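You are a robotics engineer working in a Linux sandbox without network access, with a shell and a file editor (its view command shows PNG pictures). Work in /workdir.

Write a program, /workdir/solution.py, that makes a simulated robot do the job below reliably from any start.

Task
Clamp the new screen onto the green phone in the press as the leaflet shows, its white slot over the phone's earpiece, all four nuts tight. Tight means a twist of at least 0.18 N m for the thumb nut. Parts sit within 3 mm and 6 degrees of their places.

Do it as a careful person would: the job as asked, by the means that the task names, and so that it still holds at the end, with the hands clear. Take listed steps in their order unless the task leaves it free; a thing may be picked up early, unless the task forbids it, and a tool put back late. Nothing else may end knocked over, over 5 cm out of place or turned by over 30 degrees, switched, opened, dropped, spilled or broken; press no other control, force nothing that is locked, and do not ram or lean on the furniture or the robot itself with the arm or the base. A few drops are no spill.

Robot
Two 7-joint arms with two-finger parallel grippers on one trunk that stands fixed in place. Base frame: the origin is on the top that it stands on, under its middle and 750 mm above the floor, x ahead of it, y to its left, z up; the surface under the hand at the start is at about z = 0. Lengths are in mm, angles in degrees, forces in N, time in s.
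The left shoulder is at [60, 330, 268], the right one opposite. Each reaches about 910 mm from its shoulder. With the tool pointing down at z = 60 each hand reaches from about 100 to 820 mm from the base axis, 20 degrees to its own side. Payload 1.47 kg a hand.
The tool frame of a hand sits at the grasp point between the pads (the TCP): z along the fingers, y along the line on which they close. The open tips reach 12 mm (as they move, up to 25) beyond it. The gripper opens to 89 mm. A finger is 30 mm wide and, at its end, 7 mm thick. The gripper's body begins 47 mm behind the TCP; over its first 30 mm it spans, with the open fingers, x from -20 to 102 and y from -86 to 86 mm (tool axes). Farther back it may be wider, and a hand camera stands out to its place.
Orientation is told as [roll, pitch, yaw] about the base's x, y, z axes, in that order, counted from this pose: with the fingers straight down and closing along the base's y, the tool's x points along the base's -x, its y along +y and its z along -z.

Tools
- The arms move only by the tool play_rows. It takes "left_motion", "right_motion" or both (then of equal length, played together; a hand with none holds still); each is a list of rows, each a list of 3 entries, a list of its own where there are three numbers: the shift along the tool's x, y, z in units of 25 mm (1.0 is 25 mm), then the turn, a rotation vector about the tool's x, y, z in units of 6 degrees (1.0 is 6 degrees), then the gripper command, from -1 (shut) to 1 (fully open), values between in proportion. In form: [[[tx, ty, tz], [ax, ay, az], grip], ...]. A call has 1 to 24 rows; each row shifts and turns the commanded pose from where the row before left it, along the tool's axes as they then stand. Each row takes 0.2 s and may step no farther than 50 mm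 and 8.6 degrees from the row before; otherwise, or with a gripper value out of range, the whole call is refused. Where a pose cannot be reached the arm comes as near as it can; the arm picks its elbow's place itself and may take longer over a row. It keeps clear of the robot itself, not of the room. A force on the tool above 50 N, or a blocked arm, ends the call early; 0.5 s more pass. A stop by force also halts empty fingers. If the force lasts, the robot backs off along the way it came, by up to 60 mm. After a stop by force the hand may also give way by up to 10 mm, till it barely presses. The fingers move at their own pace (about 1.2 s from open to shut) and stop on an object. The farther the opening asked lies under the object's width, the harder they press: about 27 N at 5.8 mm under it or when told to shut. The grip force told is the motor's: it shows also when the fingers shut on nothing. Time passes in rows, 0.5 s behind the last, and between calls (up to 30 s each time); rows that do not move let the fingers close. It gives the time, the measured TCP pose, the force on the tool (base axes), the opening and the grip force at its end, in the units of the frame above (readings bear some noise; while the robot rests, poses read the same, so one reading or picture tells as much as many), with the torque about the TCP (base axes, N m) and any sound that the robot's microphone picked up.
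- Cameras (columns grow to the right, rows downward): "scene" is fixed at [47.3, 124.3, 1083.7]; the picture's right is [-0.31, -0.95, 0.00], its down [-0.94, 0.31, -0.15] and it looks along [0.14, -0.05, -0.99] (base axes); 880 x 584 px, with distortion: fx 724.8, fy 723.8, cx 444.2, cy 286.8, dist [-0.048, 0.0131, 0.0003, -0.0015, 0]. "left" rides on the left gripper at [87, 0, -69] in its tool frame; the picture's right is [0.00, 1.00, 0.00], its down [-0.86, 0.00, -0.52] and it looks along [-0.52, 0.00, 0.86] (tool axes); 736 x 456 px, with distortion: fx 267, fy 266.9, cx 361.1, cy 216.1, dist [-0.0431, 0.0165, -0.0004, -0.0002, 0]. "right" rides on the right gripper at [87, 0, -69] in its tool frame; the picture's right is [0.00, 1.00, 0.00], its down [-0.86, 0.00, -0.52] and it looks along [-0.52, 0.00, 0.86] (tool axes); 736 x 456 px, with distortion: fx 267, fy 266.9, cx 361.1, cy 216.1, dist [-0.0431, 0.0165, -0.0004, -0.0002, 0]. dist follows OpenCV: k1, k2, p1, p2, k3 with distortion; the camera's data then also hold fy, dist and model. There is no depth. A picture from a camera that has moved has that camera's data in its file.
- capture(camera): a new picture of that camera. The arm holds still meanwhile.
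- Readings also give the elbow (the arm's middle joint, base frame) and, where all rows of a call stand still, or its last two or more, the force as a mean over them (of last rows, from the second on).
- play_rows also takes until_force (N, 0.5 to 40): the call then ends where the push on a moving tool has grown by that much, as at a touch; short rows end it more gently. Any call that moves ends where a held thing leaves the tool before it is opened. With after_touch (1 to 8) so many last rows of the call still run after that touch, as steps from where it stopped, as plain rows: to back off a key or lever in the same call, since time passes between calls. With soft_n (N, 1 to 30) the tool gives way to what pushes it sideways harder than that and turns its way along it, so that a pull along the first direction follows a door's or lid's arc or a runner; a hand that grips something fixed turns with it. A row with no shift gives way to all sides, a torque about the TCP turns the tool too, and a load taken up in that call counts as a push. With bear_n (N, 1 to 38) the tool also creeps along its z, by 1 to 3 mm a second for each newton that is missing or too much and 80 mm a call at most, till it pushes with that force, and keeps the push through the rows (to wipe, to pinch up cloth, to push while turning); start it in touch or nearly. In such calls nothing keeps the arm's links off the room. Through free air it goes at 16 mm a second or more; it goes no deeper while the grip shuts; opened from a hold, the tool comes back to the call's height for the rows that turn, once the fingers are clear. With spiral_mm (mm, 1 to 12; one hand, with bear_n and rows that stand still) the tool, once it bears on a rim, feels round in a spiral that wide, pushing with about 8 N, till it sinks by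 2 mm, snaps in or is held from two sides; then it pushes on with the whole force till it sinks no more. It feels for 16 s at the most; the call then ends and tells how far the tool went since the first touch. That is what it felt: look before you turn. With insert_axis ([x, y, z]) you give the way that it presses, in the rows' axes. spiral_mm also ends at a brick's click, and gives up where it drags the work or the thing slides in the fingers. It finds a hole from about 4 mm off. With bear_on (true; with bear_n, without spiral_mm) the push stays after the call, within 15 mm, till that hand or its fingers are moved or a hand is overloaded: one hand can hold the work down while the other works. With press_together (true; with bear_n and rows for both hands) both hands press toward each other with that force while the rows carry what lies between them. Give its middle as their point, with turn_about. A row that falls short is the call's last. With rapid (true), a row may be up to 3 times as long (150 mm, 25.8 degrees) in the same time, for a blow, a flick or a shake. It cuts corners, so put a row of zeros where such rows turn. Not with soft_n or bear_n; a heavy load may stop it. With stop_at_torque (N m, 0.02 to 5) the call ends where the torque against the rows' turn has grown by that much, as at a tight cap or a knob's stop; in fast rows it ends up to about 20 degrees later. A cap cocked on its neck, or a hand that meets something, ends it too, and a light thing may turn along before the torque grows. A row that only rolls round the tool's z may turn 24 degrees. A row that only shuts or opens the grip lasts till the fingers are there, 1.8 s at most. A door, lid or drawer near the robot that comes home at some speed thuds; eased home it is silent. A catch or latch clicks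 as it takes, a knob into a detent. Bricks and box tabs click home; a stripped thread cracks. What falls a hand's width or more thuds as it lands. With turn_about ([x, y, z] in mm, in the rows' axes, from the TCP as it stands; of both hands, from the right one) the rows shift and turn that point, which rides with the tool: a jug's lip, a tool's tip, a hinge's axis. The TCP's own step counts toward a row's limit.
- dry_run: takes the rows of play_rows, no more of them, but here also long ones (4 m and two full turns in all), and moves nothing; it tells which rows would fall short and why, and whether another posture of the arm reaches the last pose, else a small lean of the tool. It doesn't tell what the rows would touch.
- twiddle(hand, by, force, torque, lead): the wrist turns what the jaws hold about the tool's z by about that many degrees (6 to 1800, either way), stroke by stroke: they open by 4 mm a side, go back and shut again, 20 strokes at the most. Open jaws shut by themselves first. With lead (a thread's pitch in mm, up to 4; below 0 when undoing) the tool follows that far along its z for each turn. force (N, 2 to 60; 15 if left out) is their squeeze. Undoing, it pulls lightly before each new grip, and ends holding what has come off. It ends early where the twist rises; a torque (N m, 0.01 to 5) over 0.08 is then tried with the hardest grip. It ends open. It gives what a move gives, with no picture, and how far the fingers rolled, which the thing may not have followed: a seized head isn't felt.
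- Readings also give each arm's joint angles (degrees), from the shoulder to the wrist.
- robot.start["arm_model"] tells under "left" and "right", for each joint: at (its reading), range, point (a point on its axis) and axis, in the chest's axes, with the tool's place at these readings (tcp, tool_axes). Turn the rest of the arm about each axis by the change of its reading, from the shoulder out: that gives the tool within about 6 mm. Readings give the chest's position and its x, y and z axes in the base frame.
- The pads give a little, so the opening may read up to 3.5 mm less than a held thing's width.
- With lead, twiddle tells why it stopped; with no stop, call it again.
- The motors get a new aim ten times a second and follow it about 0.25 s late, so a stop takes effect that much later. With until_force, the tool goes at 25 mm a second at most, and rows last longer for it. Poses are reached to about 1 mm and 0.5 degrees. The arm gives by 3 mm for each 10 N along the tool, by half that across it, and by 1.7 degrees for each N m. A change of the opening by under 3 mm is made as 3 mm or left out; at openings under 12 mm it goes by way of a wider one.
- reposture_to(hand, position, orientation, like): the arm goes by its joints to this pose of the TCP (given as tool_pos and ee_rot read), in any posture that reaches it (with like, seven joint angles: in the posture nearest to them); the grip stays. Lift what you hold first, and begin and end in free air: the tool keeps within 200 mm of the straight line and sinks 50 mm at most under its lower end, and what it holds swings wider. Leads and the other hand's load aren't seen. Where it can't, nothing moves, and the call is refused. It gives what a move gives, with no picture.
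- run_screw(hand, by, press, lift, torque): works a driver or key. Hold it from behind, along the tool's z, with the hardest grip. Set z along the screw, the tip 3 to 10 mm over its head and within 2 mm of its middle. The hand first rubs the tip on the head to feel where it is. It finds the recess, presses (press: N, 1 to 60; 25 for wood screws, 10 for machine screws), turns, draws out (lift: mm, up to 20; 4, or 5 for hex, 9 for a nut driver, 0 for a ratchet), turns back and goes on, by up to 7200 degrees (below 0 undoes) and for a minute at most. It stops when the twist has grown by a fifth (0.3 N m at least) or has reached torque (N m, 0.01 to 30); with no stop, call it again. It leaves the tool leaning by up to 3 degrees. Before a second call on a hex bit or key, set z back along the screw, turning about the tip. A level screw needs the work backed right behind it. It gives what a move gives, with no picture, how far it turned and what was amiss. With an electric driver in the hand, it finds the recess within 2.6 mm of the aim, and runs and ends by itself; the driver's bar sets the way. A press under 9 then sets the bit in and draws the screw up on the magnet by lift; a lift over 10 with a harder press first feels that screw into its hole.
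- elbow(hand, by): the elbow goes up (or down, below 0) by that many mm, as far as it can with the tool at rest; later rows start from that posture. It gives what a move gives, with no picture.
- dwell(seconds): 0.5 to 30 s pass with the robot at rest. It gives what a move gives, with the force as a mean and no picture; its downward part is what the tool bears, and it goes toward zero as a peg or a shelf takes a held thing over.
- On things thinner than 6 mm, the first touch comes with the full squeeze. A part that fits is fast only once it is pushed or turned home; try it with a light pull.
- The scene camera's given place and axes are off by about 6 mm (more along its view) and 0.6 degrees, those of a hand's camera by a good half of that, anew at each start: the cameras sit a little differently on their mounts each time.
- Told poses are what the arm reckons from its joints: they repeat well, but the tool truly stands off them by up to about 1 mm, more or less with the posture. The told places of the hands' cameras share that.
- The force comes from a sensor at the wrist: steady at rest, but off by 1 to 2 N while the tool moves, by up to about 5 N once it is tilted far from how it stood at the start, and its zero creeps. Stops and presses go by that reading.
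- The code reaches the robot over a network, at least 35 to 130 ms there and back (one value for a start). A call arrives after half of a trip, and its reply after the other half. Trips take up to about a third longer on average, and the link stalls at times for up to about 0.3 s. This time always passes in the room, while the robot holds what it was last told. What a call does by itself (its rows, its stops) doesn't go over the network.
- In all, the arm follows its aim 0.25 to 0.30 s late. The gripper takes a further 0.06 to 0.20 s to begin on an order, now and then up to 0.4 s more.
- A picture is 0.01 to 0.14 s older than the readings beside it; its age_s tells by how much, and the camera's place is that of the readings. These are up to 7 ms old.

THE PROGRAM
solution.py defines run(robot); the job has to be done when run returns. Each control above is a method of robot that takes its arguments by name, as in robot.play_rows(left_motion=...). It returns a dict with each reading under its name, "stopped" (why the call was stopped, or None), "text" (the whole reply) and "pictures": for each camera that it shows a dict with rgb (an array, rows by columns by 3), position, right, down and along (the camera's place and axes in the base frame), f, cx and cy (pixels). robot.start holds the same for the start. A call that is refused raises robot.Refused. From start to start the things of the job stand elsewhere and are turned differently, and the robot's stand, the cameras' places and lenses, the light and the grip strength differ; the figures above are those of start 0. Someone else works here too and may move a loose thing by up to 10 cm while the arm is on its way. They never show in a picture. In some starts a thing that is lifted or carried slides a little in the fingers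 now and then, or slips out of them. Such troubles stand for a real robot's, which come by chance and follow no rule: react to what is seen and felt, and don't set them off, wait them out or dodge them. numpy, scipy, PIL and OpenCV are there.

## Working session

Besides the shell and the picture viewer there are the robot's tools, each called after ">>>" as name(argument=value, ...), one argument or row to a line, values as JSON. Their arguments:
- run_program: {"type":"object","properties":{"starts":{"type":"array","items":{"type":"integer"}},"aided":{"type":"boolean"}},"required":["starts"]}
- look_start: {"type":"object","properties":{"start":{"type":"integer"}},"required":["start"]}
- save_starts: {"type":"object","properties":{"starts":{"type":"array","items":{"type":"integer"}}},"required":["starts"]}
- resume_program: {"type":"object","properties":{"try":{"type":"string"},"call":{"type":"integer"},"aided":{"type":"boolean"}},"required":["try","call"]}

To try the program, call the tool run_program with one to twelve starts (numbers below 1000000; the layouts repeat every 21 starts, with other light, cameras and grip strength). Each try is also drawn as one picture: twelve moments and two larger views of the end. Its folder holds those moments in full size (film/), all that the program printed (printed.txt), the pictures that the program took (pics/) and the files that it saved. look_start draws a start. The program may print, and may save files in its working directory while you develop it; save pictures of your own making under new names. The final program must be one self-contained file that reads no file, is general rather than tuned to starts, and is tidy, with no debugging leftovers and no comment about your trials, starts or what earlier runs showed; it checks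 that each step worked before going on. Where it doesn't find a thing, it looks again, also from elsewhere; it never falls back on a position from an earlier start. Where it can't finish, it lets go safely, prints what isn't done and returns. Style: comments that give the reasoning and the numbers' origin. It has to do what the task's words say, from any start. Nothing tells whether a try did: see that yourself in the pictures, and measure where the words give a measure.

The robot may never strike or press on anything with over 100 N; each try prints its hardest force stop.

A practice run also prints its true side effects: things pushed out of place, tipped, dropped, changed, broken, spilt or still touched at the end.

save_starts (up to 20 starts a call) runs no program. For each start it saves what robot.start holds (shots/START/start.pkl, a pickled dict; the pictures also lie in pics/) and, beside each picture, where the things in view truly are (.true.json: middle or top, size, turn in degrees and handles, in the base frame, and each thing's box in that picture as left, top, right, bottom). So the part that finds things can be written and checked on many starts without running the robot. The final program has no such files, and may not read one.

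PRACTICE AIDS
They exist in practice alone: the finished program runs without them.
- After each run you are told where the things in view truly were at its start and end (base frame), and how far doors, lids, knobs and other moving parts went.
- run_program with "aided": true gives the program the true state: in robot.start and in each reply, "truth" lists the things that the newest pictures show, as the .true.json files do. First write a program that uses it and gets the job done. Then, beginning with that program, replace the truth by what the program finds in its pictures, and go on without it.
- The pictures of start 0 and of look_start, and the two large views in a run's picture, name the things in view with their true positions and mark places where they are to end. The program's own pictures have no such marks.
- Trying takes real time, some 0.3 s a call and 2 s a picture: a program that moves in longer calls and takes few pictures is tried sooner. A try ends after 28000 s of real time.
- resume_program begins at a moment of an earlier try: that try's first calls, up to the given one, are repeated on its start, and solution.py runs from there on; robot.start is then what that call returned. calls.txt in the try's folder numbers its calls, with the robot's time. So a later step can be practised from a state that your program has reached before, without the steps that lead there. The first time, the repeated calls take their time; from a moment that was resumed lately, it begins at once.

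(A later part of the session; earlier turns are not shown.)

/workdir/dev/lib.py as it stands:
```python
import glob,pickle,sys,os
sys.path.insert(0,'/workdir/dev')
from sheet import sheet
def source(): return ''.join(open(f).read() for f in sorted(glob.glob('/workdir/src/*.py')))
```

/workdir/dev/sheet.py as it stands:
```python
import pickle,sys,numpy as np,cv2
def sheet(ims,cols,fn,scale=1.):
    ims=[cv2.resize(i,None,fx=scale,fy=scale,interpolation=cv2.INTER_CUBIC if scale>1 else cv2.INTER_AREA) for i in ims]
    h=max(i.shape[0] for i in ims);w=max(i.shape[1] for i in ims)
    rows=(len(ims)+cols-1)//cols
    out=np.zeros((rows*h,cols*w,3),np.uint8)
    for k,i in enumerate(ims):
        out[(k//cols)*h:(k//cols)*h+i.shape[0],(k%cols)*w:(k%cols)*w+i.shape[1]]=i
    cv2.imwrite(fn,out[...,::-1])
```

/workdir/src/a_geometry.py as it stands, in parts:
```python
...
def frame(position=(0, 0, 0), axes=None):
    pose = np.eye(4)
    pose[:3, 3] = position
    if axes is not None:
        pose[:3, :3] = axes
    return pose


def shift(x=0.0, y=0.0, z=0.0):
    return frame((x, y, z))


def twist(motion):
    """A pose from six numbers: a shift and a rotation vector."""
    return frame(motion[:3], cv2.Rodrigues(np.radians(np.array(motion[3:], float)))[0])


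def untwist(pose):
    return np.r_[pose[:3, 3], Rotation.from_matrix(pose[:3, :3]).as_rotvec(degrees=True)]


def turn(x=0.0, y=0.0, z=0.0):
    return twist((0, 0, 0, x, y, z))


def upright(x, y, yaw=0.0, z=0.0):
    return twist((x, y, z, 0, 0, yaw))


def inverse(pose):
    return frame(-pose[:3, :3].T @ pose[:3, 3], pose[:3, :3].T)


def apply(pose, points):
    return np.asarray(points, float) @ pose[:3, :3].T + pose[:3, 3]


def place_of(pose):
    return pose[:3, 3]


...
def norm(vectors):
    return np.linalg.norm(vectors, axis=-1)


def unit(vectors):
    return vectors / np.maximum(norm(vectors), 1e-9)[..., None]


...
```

View /workdir/pics/s.png

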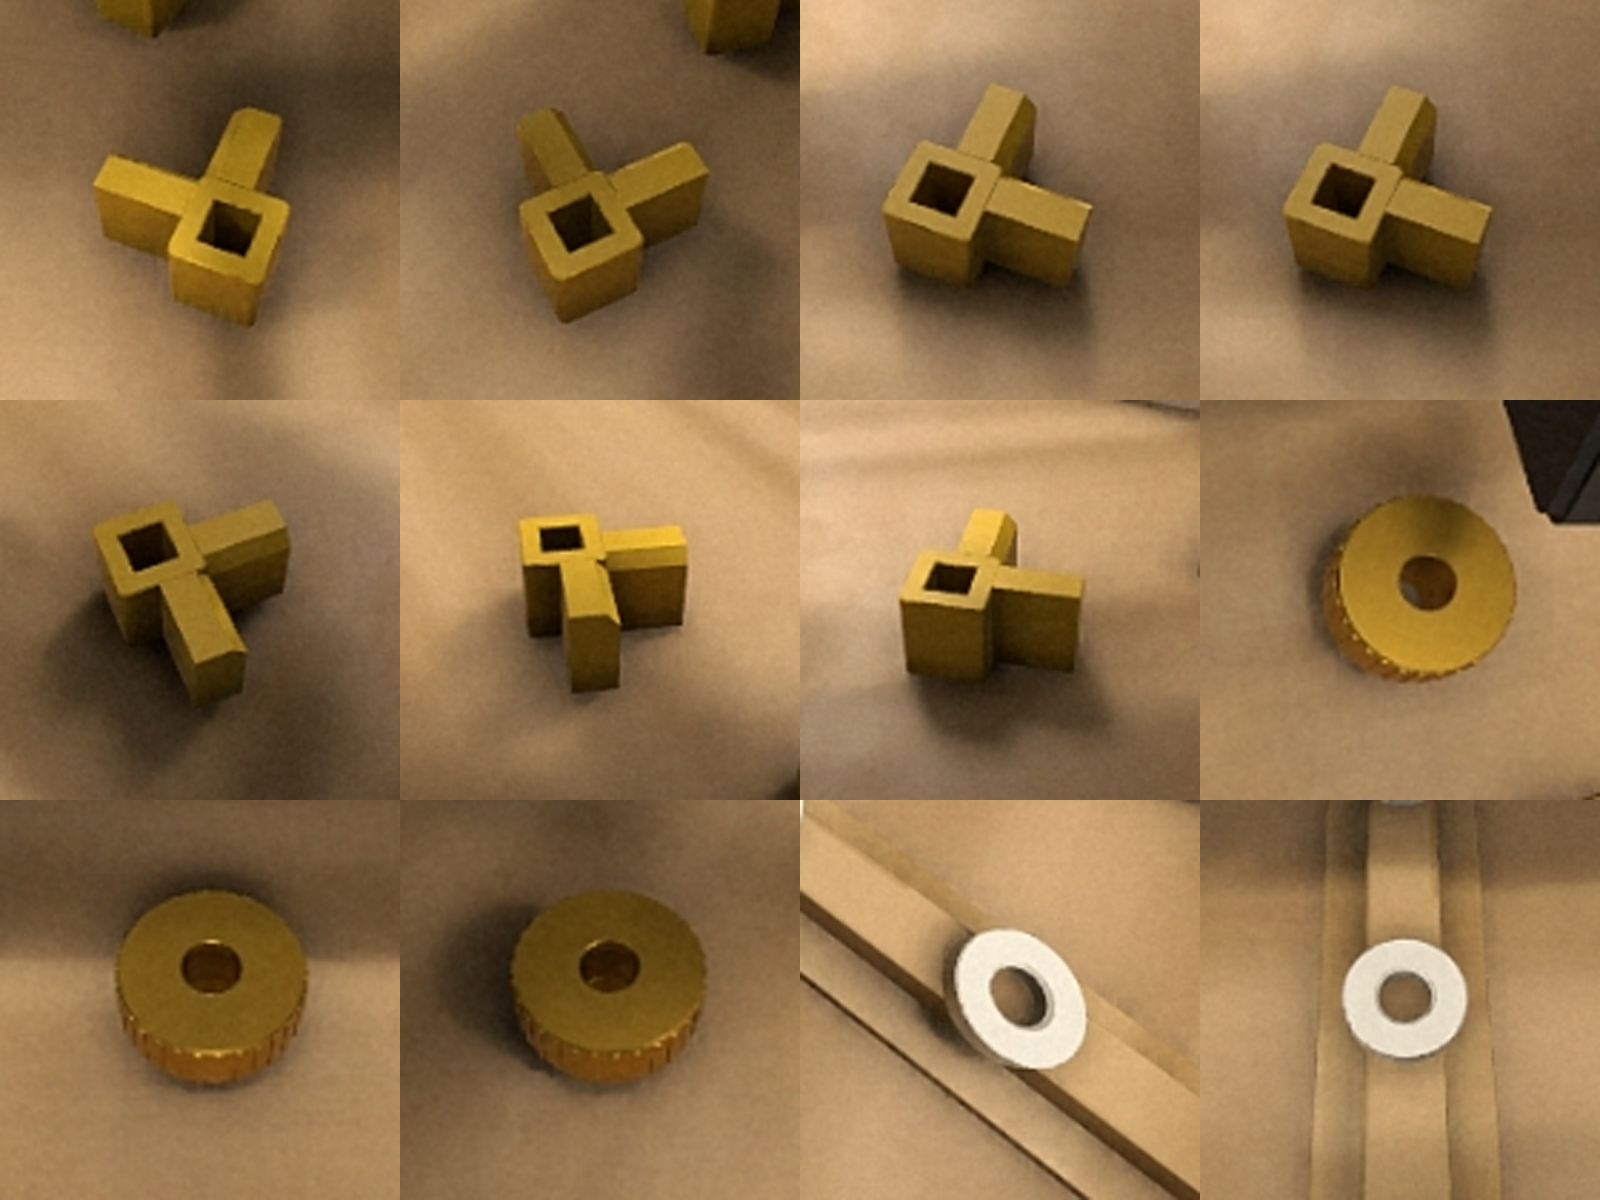

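```bash
cd /workdir; cat > src/b_shapes.py <<'E'


# --------------------------------------------------------------------------------------
# Shapes. All sizes were measured in close pictures of the kit and of the hand.
# --------------------------------------------------------------------------------------

def oblong(length, width, radius=0.0, at=(0, 0)):
    """The outline of a rectangle with rounded corners, anticlockwise."""
    points = []
    for k, (sx, sy) in enumerate(((1, 1), (-1, 1), (-1, -1), (1, -1))):
        for angle in np.radians(90 * k + np.linspace(0, 90, 4 if radius else 1)):
            points.append((sx * (length / 2 - radius) + radius * np.cos(angle),
                           sy * (width / 2 - radius) + radius * np.sin(angle)))
    return np.array(points) + at


def disc(diameter, at=(0, 0), sides=24):
    """A polygon whose sides, where edges are sampled, touch the circle."""
    angles = np.arange(sides) * 2 * np.pi / sides
    return diameter / 2 / np.cos(np.pi / sides) * np.c_[np.cos(angles), np.sin(angles)] + at


def at_height(outline, z):
    return np.c_[outline, np.full(len(outline), float(z))]


def prism(outline, low, high):
    return np.r_[at_height(outline, low), at_height(outline, high)]


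class Shape:
    """Convex solids, which hide and obstruct, and samples of the edges that pictures show.

    An edge sample is a point, the edge's direction, the normals of the two faces that meet
    there, and 1 if the edge is sharp or 0 if it shows only as an outline.
    """

    def __init__(self, spacing=4.0):
        self.spacing = spacing
        self.corners, self.planes = [], []
        self.edges = np.zeros((0, 13))

    def solid(self, corners):
        self.corners.append(corners)
        self.planes.append(np.unique(ConvexHull(corners).equations.round(6), axis=0))
        return self

    def edge(self, a, b, normal1, normal2, sharp=1):
        # Long edges are sampled more thinly, so that short ones keep their say in a fit.
        count = int(np.clip(round(norm(b - a) / self.spacing), 1, 14))
        points = a + (b - a) * ((np.arange(count) + 0.5) / count)[:, None]
        rest = np.r_[unit(b - a), normal1, normal2, sharp]
        self.edges = np.r_[self.edges, np.c_[points, np.tile(rest, (count, 1))]]

    def walls(self, *levels):
        """The edges of an upright body that is given as (outline, z) from its foot up."""
        rings = [at_height(outline, z) for outline, z in levels]
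        count = len(rings[0])
        sides = [unit(np.cross(np.roll(a, -1, 0) - a, b - a)) for a, b in zip(rings, rings[1:])]
        faces = [np.tile((0, 0, -1), (count, 1))] + sides + [np.tile((0, 0, 1), (count, 1))]
        for k, ring in enumerate(rings):
            for i in range(count):
                j = (i + 1) % count
                if faces[k][i] @ faces[k + 1][i] < 0.99:
                    self.edge(ring[i], ring[j], faces[k][i], faces[k + 1][i])
                if k and ring[0, 2] - rings[k - 1][0, 2] > 3:
                    self.edge(rings[k - 1][j], ring[j], faces[k][i], faces[k][j],
                              faces[k][i] @ faces[k][j] < 0.5)
        return self

    def body(self, *levels):
        return self.solid(np.concatenate([at_height(*level) for level in levels])).walls(*levels)

    def block(self, outline, low, high):
        return self.body((outline, low), (outline, high))

    def mark(self, outline, z, facing=1):
        """The rim of a hole or of a patch on a face that looks up (or down)."""
        rim = at_height(outline, z)
        for a, b in zip(rim, np.roll(rim, -1, 0)):
            self.edge(a, b, (0, 0, facing), (0, 0, facing))
        return self

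    def hides(self, eye, points):
        """Which of the points lie in or behind a solid, seen from `eye` (all in own axes)."""
        hidden = np.zeros(len(points), bool)
        for planes in self.planes:
            # Shrunk by 0.3 mm, so that a solid doesn't hide the edges on its own faces.
            start = planes[:, :3] @ eye + planes[:, 3] + 0.3
            rate = (points - eye) @ planes[:, :3].T
            rate[abs(rate) < 1e-9] = 1e-9
            enter = np.where(rate < 0, -start / rate, 0).max(1)
            leave = np.where(rate > 0, -start / rate, 1).min(1)
            hidden |= np.maximum(enter, 0) < np.minimum(leave, 1)
        return hidden


BASE_TOP, PEG_TOP, STUD_TOP = 14.0, 27.0, 64.0
CORNERS = ((1, 1), (-1, 1), (-1, -1), (1, -1))
PEGS = np.array(CORNERS) * (75.5, 40.5)
STUDS = np.array(CORNERS) * (40.0, 48.0)


def press_shape():
    shape = Shape().block(oblong(190, 130, 6), 0, BASE_TOP)
    for peg, stud in zip(PEGS, STUDS):
        shape.body((oblong(8, 8, at=peg), BASE_TOP), (oblong(8, 8, at=peg), PEG_TOP - 2),
                   (oblong(6, 6, at=peg), PEG_TOP))
        shape.body((disc(7.5, stud, 12), BASE_TOP), (disc(7.5, stud, 12), STUD_TOP - 2),
                   (disc(6, stud, 12), STUD_TOP))
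    return shape


def stop_shape():
    """A square socket at the origin; its arms reach along -x and -y and are chamfered inside."""
    def outline(inner):
        return np.array([(8, 8), (-8, 8), (-8, 1), (-24, 1), (-24, inner), (inner, inner),
                         (inner, -24), (1, -24), (1, -8), (8, -8)], float)
    shape = Shape(2.5).walls((outline(-8), 0), (outline(-8), 16.6), (outline(-5.6), 19))
    for block in (oblong(16, 16), oblong(25, 9, at=(-11.5, -3.5)), oblong(9, 25, at=(-3.5, -11.5))):
        shape.solid(np.r_[prism(block, 0, 16.6), at_height(np.where(block == -8, -5.6, block), 19)])
    return shape.mark(oblong(8.4, 8.4), 19).mark(oblong(8.4, 8.4), 0, -1)


def holed(shape, diameter, height, places=((0, 0),)):
    for at in places:
        shape.mark(disc(diameter, at, 16), height).mark(disc(diameter, at, 16), 0, -1)
    return shape


PANEL, BATTERY = oblong(104, 54, at=(-7.7, 0)), oblong(24, 14, at=(-31.7, 0))
EARPIECE, SLOT = oblong(5, 18, at=(57.7, 0)), oblong(3.2, 18, at=(57.8, 0))
SHAPES = {
    'press': press_shape(),
    'stop': stop_shape(),
    'pad': Shape().block(oblong(132, 62, 4), 0, 6),
    'phone': Shape().block(oblong(134, 64, 7), 0, 8).mark(PANEL, 6.5).mark(BATTERY, 6.5).mark(EARPIECE, 6.5),
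    'screen': Shape().block(oblong(131, 61, 6), 0, 2).mark(SLOT, 2),
    'plate': Shape().block(oblong(132, 62, 4), 0, 10),
    'bar': holed(Shape().block(oblong(124, 24), 0, 12), 10, 12, ((48, 0), (-48, 0))),
    'washer': holed(Shape().block(disc(20), 0, 4), 9, 4),
    'nut': holed(Shape().block(disc(16), 0, 6).block(disc(28), 6, 16), 8.8, 16),
}
E
cat > src/c_vision.py <<'E'


# --------------------------------------------------------------------------------------
# Pictures, and fitting shapes to their edges.
# --------------------------------------------------------------------------------------

# A hand's camera in the tool frame, as the robot's readings give it.
CAMERA = frame((87, 0, -70), np.array([(0, 1, 0), (-0.8560, 0, -0.5170), (-0.5170, 0, 0.8560)]).T)


class View:
    """A hand camera's picture. `mount` is that hand's list holding the camera's correction."""

    def __init__(self, picture, mount, opening):
        self.rgb = picture['rgb']
        axes = np.array([picture['right'], picture['down'], picture['along']]).T
        self.told = frame(picture['position'], Rotation.from_matrix(axes).as_matrix())
        self.tool = self.told @ inverse(CAMERA)
        self.mount, self.opening = mount, opening
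        self.focal = np.array([picture['f'], picture.get('fy', picture['f'])])
        self.centre = np.array([picture['cx'], picture['cy']])
        self.distortion = picture.get('dist', (0, 0, 0, 0, 0))
        # Blur mixes light, not pixel values: only in linear light does an edge stay in its place.
        self.light = cv2.GaussianBlur((self.rgb.astype(np.float32) / 255) ** 2.2, (0, 0), 0.6)

    @property
    def pose(self):
        return self.told @ self.mount[0]

    def pixels(self, points, camera=None):
        """Where points of the base frame show; those behind the camera fall far outside."""
        camera = self.pose if camera is None else camera
        seen = (points - camera[:3, 3]) @ camera[:3, :3]
        depth = np.maximum(seen[..., 2], 1e-3)
        x, y = seen[..., 0] / depth, seen[..., 1] / depth
        k1, k2, p1, p2, k3 = self.distortion
        r = np.minimum(x * x + y * y, 4.0)
        radial = 1 + r * (k1 + r * (k2 + r * k3))
        bent = np.stack([x * radial + 2 * p1 * x * y + p2 * (r + 2 * x * x),
                         y * radial + p1 * (r + 2 * y * y) + 2 * p2 * x * y], -1)
        return np.clip(self.centre + self.focal * bent, -1e4, 1e4)

    def within(self, pixels, margin=4):
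        size = np.array(self.rgb.shape[1::-1])
        return ((pixels > margin) & (pixels < size - 1 - margin)).all(-1)


def sample(image, pixels, outside=0.0, smooth=cv2.INTER_LINEAR):
    """The image's values at an array of pixel places of two dimensions."""
    return cv2.remap(image, pixels.astype(np.float32), None, smooth,
                     borderMode=cv2.BORDER_CONSTANT, borderValue=(outside,) * 4)


def hidden_by(things, eye, points):
    hidden = np.zeros(len(points), bool)
    for shape, pose in things:
        back = inverse(pose)
        hidden |= shape.hides(apply(back, eye), apply(back, points))
    return hidden


class Sight:
    """The edges of one shape that one view shows, and where the picture has them."""

    def __init__(self, view, shape, pose, others=()):
        self.view = view
        eye = place_of(view.pose)
        own_eye = apply(inverse(pose), eye)
        edges = shape.edges
        toward = unit(own_eye - edges[:, :3])
        facing1, facing2 = (toward * edges[:, 6:9]).sum(1), (toward * edges[:, 9:12]).sum(1)
        shows = ((facing1 > 0) != (facing2 > 0)) | ((edges[:, 12] > 0) & (np.maximum(facing1, facing2) > 0))
        self.outline = ((facing1 > 0) != (facing2 > 0))[shows]
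        edges = edges[shows]
        points = apply(pose, edges[:, :3])
        clear = ~shape.hides(own_eye, edges[:, :3])
        total = clear.sum()
        clear &= view.within(view.pixels(points)) & ~hidden_by(others, eye, points)
        self.share = clear.sum() / max(total, 1)
        self.points, self.ways, self.outline = edges[clear, :3], edges[clear, 3:6], self.outline[clear]
        self.weight = np.zeros(len(self.points))

    def seek(self, pose, camera, reach):
        """Finds each sample's edge in the picture, at most `reach` pixels across from it."""
        view = self.view
        pixels = view.pixels(apply(pose, self.points), camera)
        along = unit(view.pixels(apply(pose, self.points + 0.1 * self.ways), camera) - pixels)
        self.across = along[:, ::-1] * (-1, 1)
        steps = np.arange(-reach - 1, reach + 1.01, 0.5)
        lines = pixels[:, None] + self.across[:, None] * steps[:, None]
        profile = sum(sample(view.light, lines + k * along[:, None], smooth=cv2.INTER_CUBIC) for k in (-1, 0, 1)) / 3
        # The step in the light, relative to the light there: about 1 for a plain edge.
        slope = norm(profile[:, 2:] - profile[:, :-2]) * 4 / (abs(profile.mean((1, 2)))[:, None] + 0.006) ** 0.75
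        before, here, after, steps = slope[:, :-2], slope[:, 1:-1], slope[:, 2:], steps[2:-2]
        merit = np.where((here >= before) & (here > after), here * np.exp(-(steps / reach) ** 2), 0)
        best = np.arange(len(merit)), merit.argmax(1)
        bend = np.minimum(before[best] - 2 * here[best] + after[best], -1e-6)
        offset = steps[best[1]] + 0.25 * (before[best] - after[best]) / bend
        strength = np.where(merit[best] > 0, here[best], 0)
        self.weight = np.where(strength > 0.3, np.minimum(strength / 1.5, 1), 0)
        self.found = pixels + self.across * np.clip(offset, -reach, reach)[:, None]

    def misses(self, pose, camera):
        return ((self.view.pixels(apply(pose, self.points), camera) - self.found) * self.across).sum(1)


def adjust(sights, poses, spread, reaches):
    """Finds the numbers x for which the shapes' edges lie best on the pictures' edges.

    poses(x) gives a (shape's pose, camera's pose) for each sight. `spread` is how far each
    number is expected to be from zero; zero holds it. The search narrows through `reaches`.
    """
    spread = np.array(spread, float)
    x, free = np.zeros(len(spread)), np.flatnonzero(spread)
    used = [k for k, sight in enumerate(sights) if len(sight.points)]

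    def misses(x):
        pairs = poses(x)
        return np.concatenate([sights[k].misses(*pairs[k]) for k in used])

    for reach in reaches if used else ():
        pairs = poses(x)
        for k in used:
            sights[k].seek(*pairs[k], reach)
        trust = np.concatenate([sights[k].weight for k in used]) ** 2
        miss = misses(x)
        slopes = np.array([(misses(x + 0.01 * np.eye(len(x))[i]) - miss) / 0.01 for i in free]).T
        step = np.zeros(len(free))
        for _ in range(5):
            # Cauchy weights shed the samples that found another edge. A sample counts as good to a
            # pixel only, because neighbouring samples share their errors.
            weight = trust / (1 + ((miss + slopes @ step) / (reach / 4)) ** 2)
            prior = spread[free] ** -2.0
            step = -np.linalg.solve(slopes.T @ (slopes * weight[:, None]) + np.diag(prior),
                                    slopes.T @ (weight * miss) + prior * x[free])
        x[free] += step
    return x


def agreement(sights, pose):
    """The share of the edges in view that the pictures have within a pixel of their place."""
    hits = []
    for sight in sights:
        if len(sight.points):
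            sight.seek(pose, None, 2.0)
            hits.append((sight.weight > 0) & (abs(sight.misses(pose, None)) < 0.9))
    return np.concatenate(hits).mean() if hits else 0.0
E
cat >> dev/lib.py <<'E'
import numpy as np
np.set_printoptions(suppress=True,linewidth=200,precision=2)
exec(source(),globals())
NAMES={'press base':'press','corner stop':'stop','silicone pad':'pad','screenless phone':'phone','new screen':'screen','press plate':'plate','clamp bar':'bar','thick washer':'washer','thumb nut':'nut'}
def true_pose(t):
    k=NAMES[t['name']];c=t['centre'];T=upright(c[0],c[1],t['yaw'],t['foot_top_z'][0])
    if k=='stop':T=T@shift(8,8)
    if k=='bar':T=T@turn(z=90)
    return k,T
def load(run):
    L=pickle.load(open(f'/workdir/runs/{run}/log.pkl','rb'));m={'left':[np.eye(4)],'right':[np.eye(4)]};V=[];tr={}
    for l in L:
        for t in l[2].get('truth',[]):
            if t['name'] in NAMES: tr[(t['name'],tuple(t['centre']))]=true_pose(t)
        if l[1]=='scene':continue
        v=View(l[2]['pictures'][l[1]],m[l[1]],l[3][l[1]+'_gripper_width']);v.hand=l[1];v.tag=l[0];V.append(v)
    return V,m,list(tr.values())
SURVEYS=sorted([os.path.basename(d) for d in glob.glob('/workdir/runs/01[01]_start*')],key=lambda s:int(s.split('start')[1])%21)
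def draw(v,items,scale=2,crop=True,pad=10,size=None):
    """items: list of base-frame point arrays"""
    im=cv2.resize(v.rgb,None,fx=scale,fy=scale,interpolation=cv2.INTER_CUBIC);al=[]
    for P in items:
        uv=(v.pixels(P)+.5)*scale-.5;al.append(uv)
        for u in uv: cv2.circle(im,(int(u[0]*16),int(u[1]*16)),14,(255,0,255),-1,cv2.LINE_AA,4)
    if crop:
        uv=np.concatenate(al);lo=np.maximum(uv.min(0)-pad*scale,0).astype(int);hi=(uv.max(0)+pad*scale).astype(int);im=im[lo[1]:hi[1],lo[0]:hi[0]]
    if size: f=size/max(im.shape[:2]);im=cv2.resize(im,None,fx=f,fy=f,interpolation=cv2.INTER_AREA)
    return np.ascontiguousarray(im)
E
cat > dev/t1.py <<'E'
from lib import *
import time
V,m,tr=load('006_start0')
P=[T for k,T in tr if k=='press'][0]
t=time.time()
for it in range(2):
    S=[Sight(v,SHAPES['press'],P) for v in V[:11]]
    M0=m['left'][0]
    x=adjust(S,lambda x:[(P@twist(x[6:]),s.view.told@M0@twist(x[:6])) for s in S],[5,5,8,.5,.5,.5,5,5,1,0,0,3],(8,8,5,3,2,1.5,1.5) if not it else (2,1.5))
    m['left'][0]=M0@twist(x[:6]);P=P@twist(x[6:])
    print(untwist(m['left'][0]),untwist(P),agreement(S,P),time.time()-t)
pickle.dump(m['left'][0],open('/workdir/dev/mount0.pkl','wb'))
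ims=[]
idx={'screen':range(11,16),'plate':range(19,22),'phone':range(22,25),'bar':range(25,28),'pad':range(28,31),'nut':range(31,34),'washer':range(34,38)}
for k,r in idx.items():
    vs=[V[i] for i in r]
    c=[T for kk,T in tr if kk==k];T=min(c,key=lambda T:norm(vs[0].pixels(T[:3,3])-vs[0].centre))
    S=[Sight(v,SHAPES[k],T) for v in vs]
    x=adjust(S,lambda x:[(T@twist(x),None)]*len(S),[3,3,1,0,0,3],(4,3,2,1.5));T=T@twist(x)
    print(k,x,round(agreement(S,T),2),len(S[0].points))
    ims.append(draw(vs[1],[apply(T,S[1].points)],5,size=520))
V7,m7,_=load('007_start0');m7['left'][0]=m['left'][0]
T=upright(203,222,-112)@shift(8,8);S=[Sight(v,SHAPES['stop'],T) for v in V7[:7]]
x=adjust(S,lambda x:[(T@twist(x),None)]*len(S),[3,3,1,0,0,3],(4,3,2,1.5));T=T@twist(x);print(x,agreement(S,T))
ims.append(draw(V7[2],[apply(T,S[2].points)],6,size=520))
sheet(ims,4,'/workdir/pics/s.png')
E
cd dev; python3 t1.py
```

```text
Traceback (most recent call last):
  File "/workdir/dev/t1.py", line 4, in <module>
    P=[T for k,T in tr if k=='press'][0]
      ~~~~~~~~~~~~~~~~~~~~~~~~~~~~~~~^^^
IndexError: list index out of range
```

View /workdir/pics/s.png

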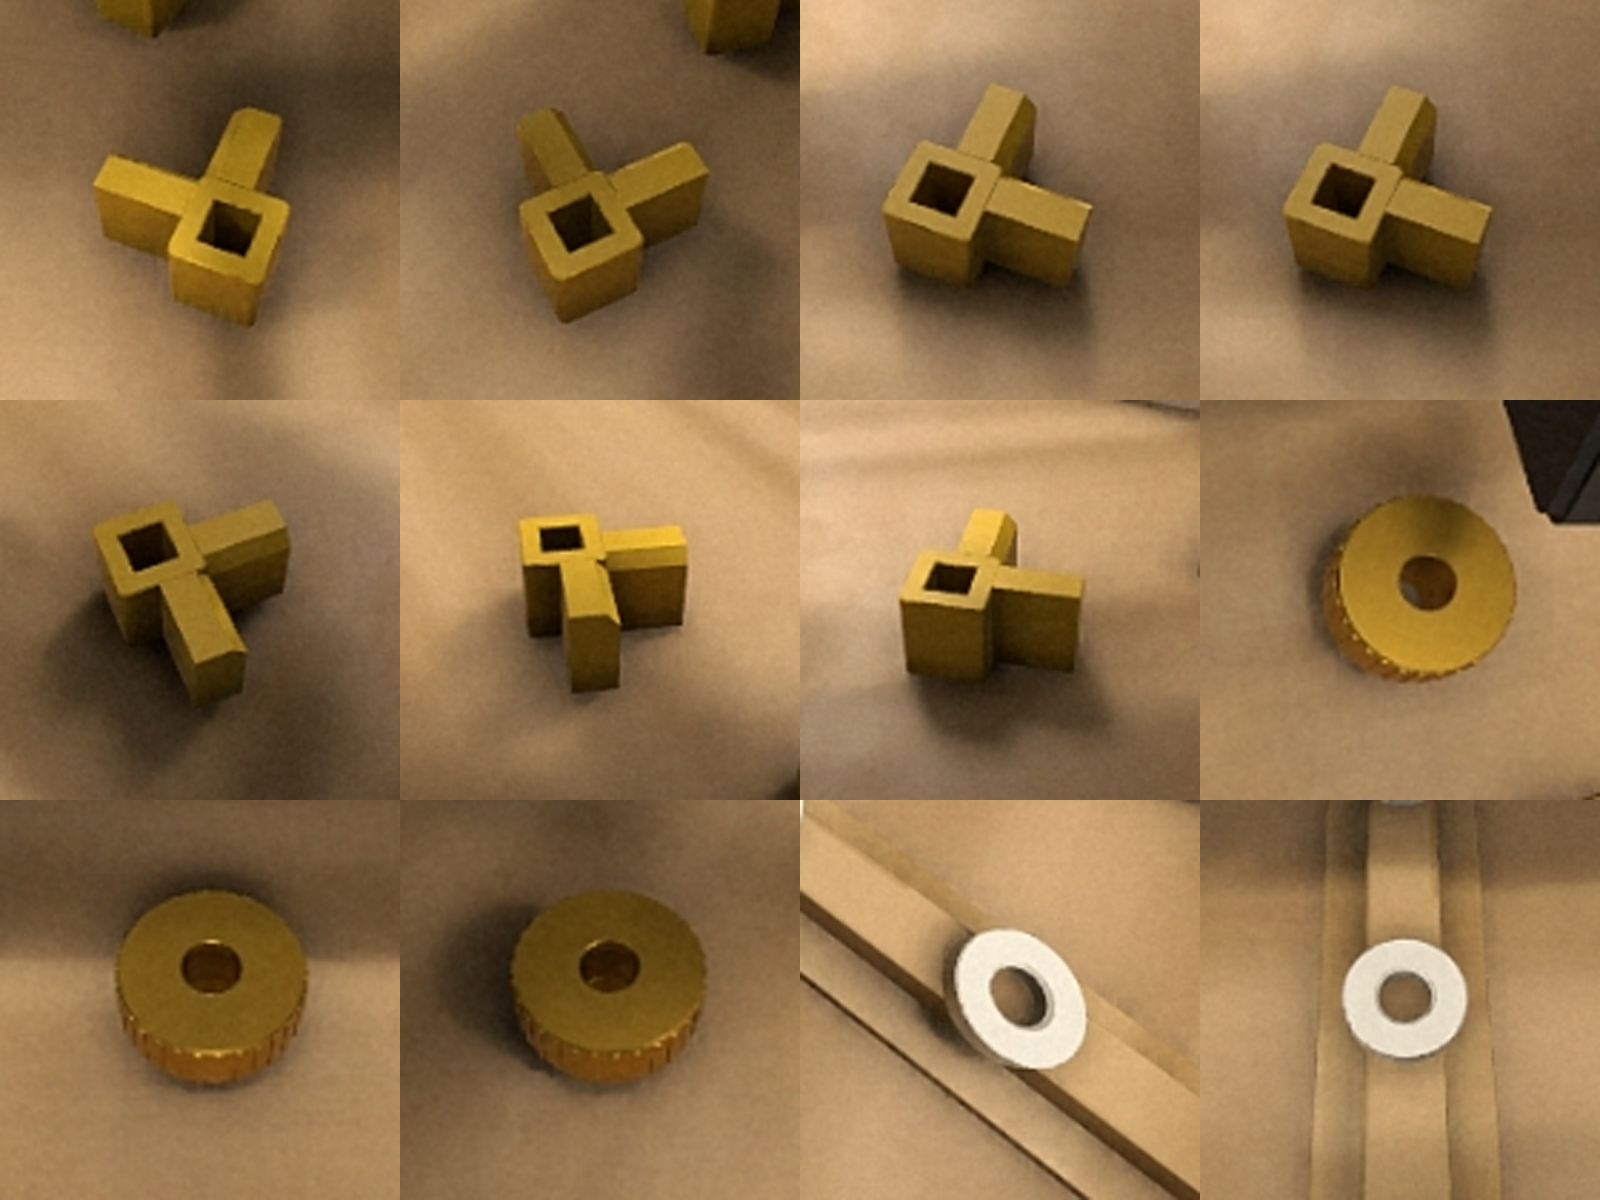

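```bash
cd /workdir/dev; cat >> lib.py <<'E'
def start_truth(s):
    import json;tr={}
    for f in glob.glob(f'/workdir/shots/{s}/**/*.true.json',recursive=True):
        d=json.load(open(f));d=d if isinstance(d,list) else d.get('things',d)
        for t in d:
            if t['name'] in NAMES: tr[(t['name'],tuple(t['centre']))]=true_pose(t)
    return list(tr.values())
E
sed -i "s/^V,m,tr=load('006_start0')/V,m,tr=load('006_start0');tr=start_truth(0)/" t1.py; python3 t1.py
```

```text
[ 1.97  0.21 -0.15 -0.03 -0.23 -0.07] [396.23 225.38   0.48   0.     0.    -4.55] 0.756404174573055 0.21985507011413574
[ 1.97  0.22 -0.17 -0.03 -0.23 -0.07] [396.23 225.38   0.49   0.     0.    -4.55] 0.7530134719924367 0.29195618629455566
screen [ 0.13 -0.41  0.91  0.    0.    0.08] 0.9 74
plate [ 0.32  0.08  0.16  0.    0.   -0.13] 0.89 68
phone [-0.72 -0.08 -0.67  0.    0.   -0.04] 0.88 64
bar [ 0.64 -0.1   0.39  0.    0.   -0.11] 0.9 72
pad [ 0.16 -0.66  0.32  0.    0.   -0.21] 0.8 68
nut [-0.23 -0.8   0.91  0.    0.   -0.02] 0.88 54
washer [ 0.19 -0.4   0.6   0.    0.    0.19] 0.93 53
[ 0.57 -0.64  0.55  0.    0.   -0.41] 0.8250265111346765
```

View /workdir/pics/s.png

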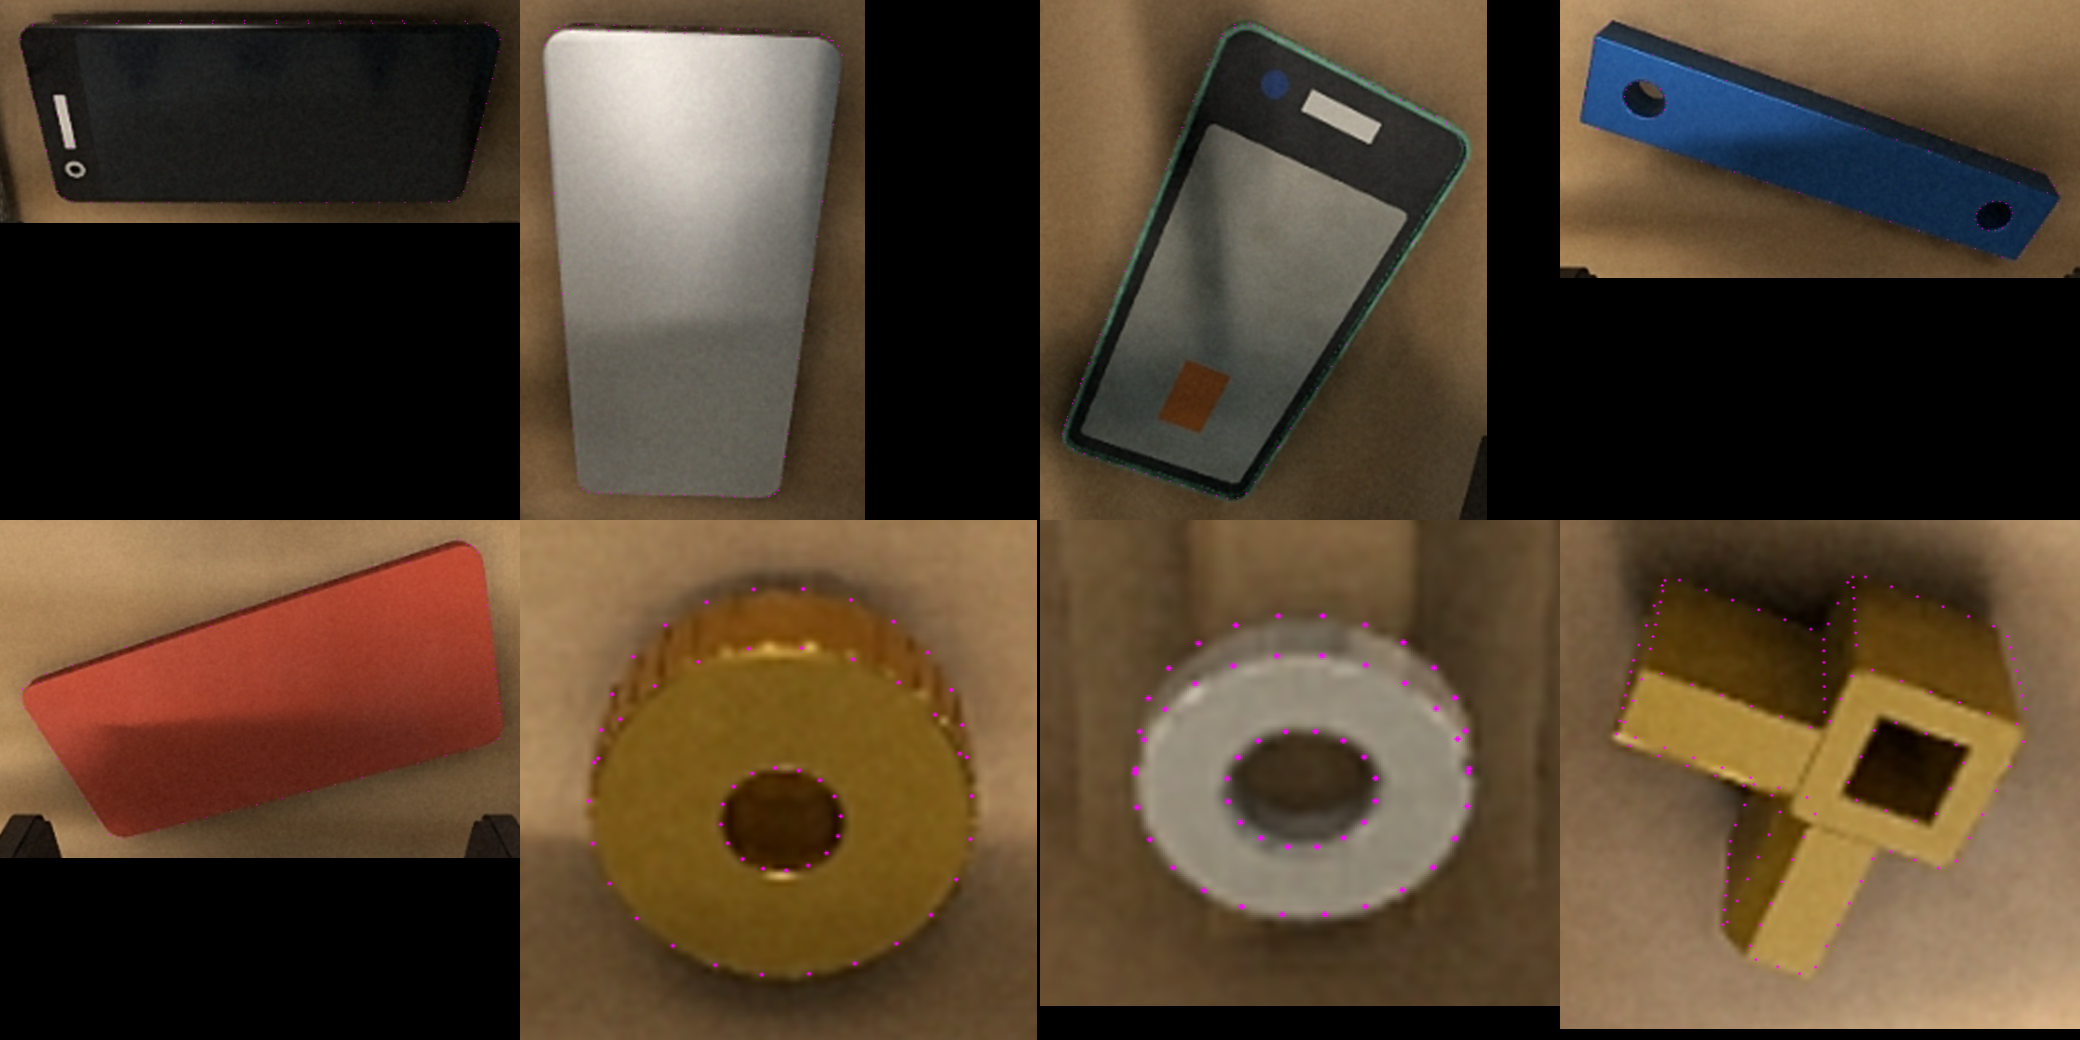

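```bash
cd /workdir/dev; python3 - <<'E'
import re
p='/workdir/src/c_vision.py';s=open(p).read()
s=s.replace("""        clear = ~shape.hides(own_eye, edges[:, :3])
""","""        clear = ~shape.hides(own_eye, edges[:, :3]) | (edges[:, 6:9] == edges[:, 9:12]).all(1)
""")
open(p,'w').write(s)
E
cat > t2.py <<'E'
from lib import *
V,m,_=load('007_start0');m['left'][0]=pickle.load(open('mount0.pkl','rb'))
def ext(w): return np.sqrt(55**2-((w-17.9)/2)**2)-29.6
ims=[]
for i in (7,10,13,16):
    v=V[i];w=v.opening;e=ext(w);sc=3
    im=cv2.resize(((v.rgb/255.)**0.55*255).astype(np.uint8),None,fx=sc,fy=sc,interpolation=cv2.INTER_CUBIC)
    def line(a,b,c=(255,0,255)):
        u=(v.pixels(apply(v.tool,np.linspace(a,b,10)))+.5)*sc-.5
        cv2.polylines(im,[(u*16).astype(np.int32)],False,c,1,cv2.LINE_AA,4)
    for s in (1,):
        for h in range(0,71,10):
            line((15,s*w/2,e-h),(15,s*(w/2+30),e-h),(0,255,0));line((15,s*w/2,e-h),(-15,s*w/2,e-h),(0,255,255))
        for t in (0,10,20,30): line((15,s*(w/2+t),e),(15,s*(w/2+t),e-70))
        line((-15,s*w/2,e),(-15,s*w/2,e-70),(0,255,255))
    ims.append(im[220*sc:,340*sc:680*sc])
sheet(ims,2,'/workdir/pics/s.png')
E
python3 t2.py
```

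```text
(no output)
```

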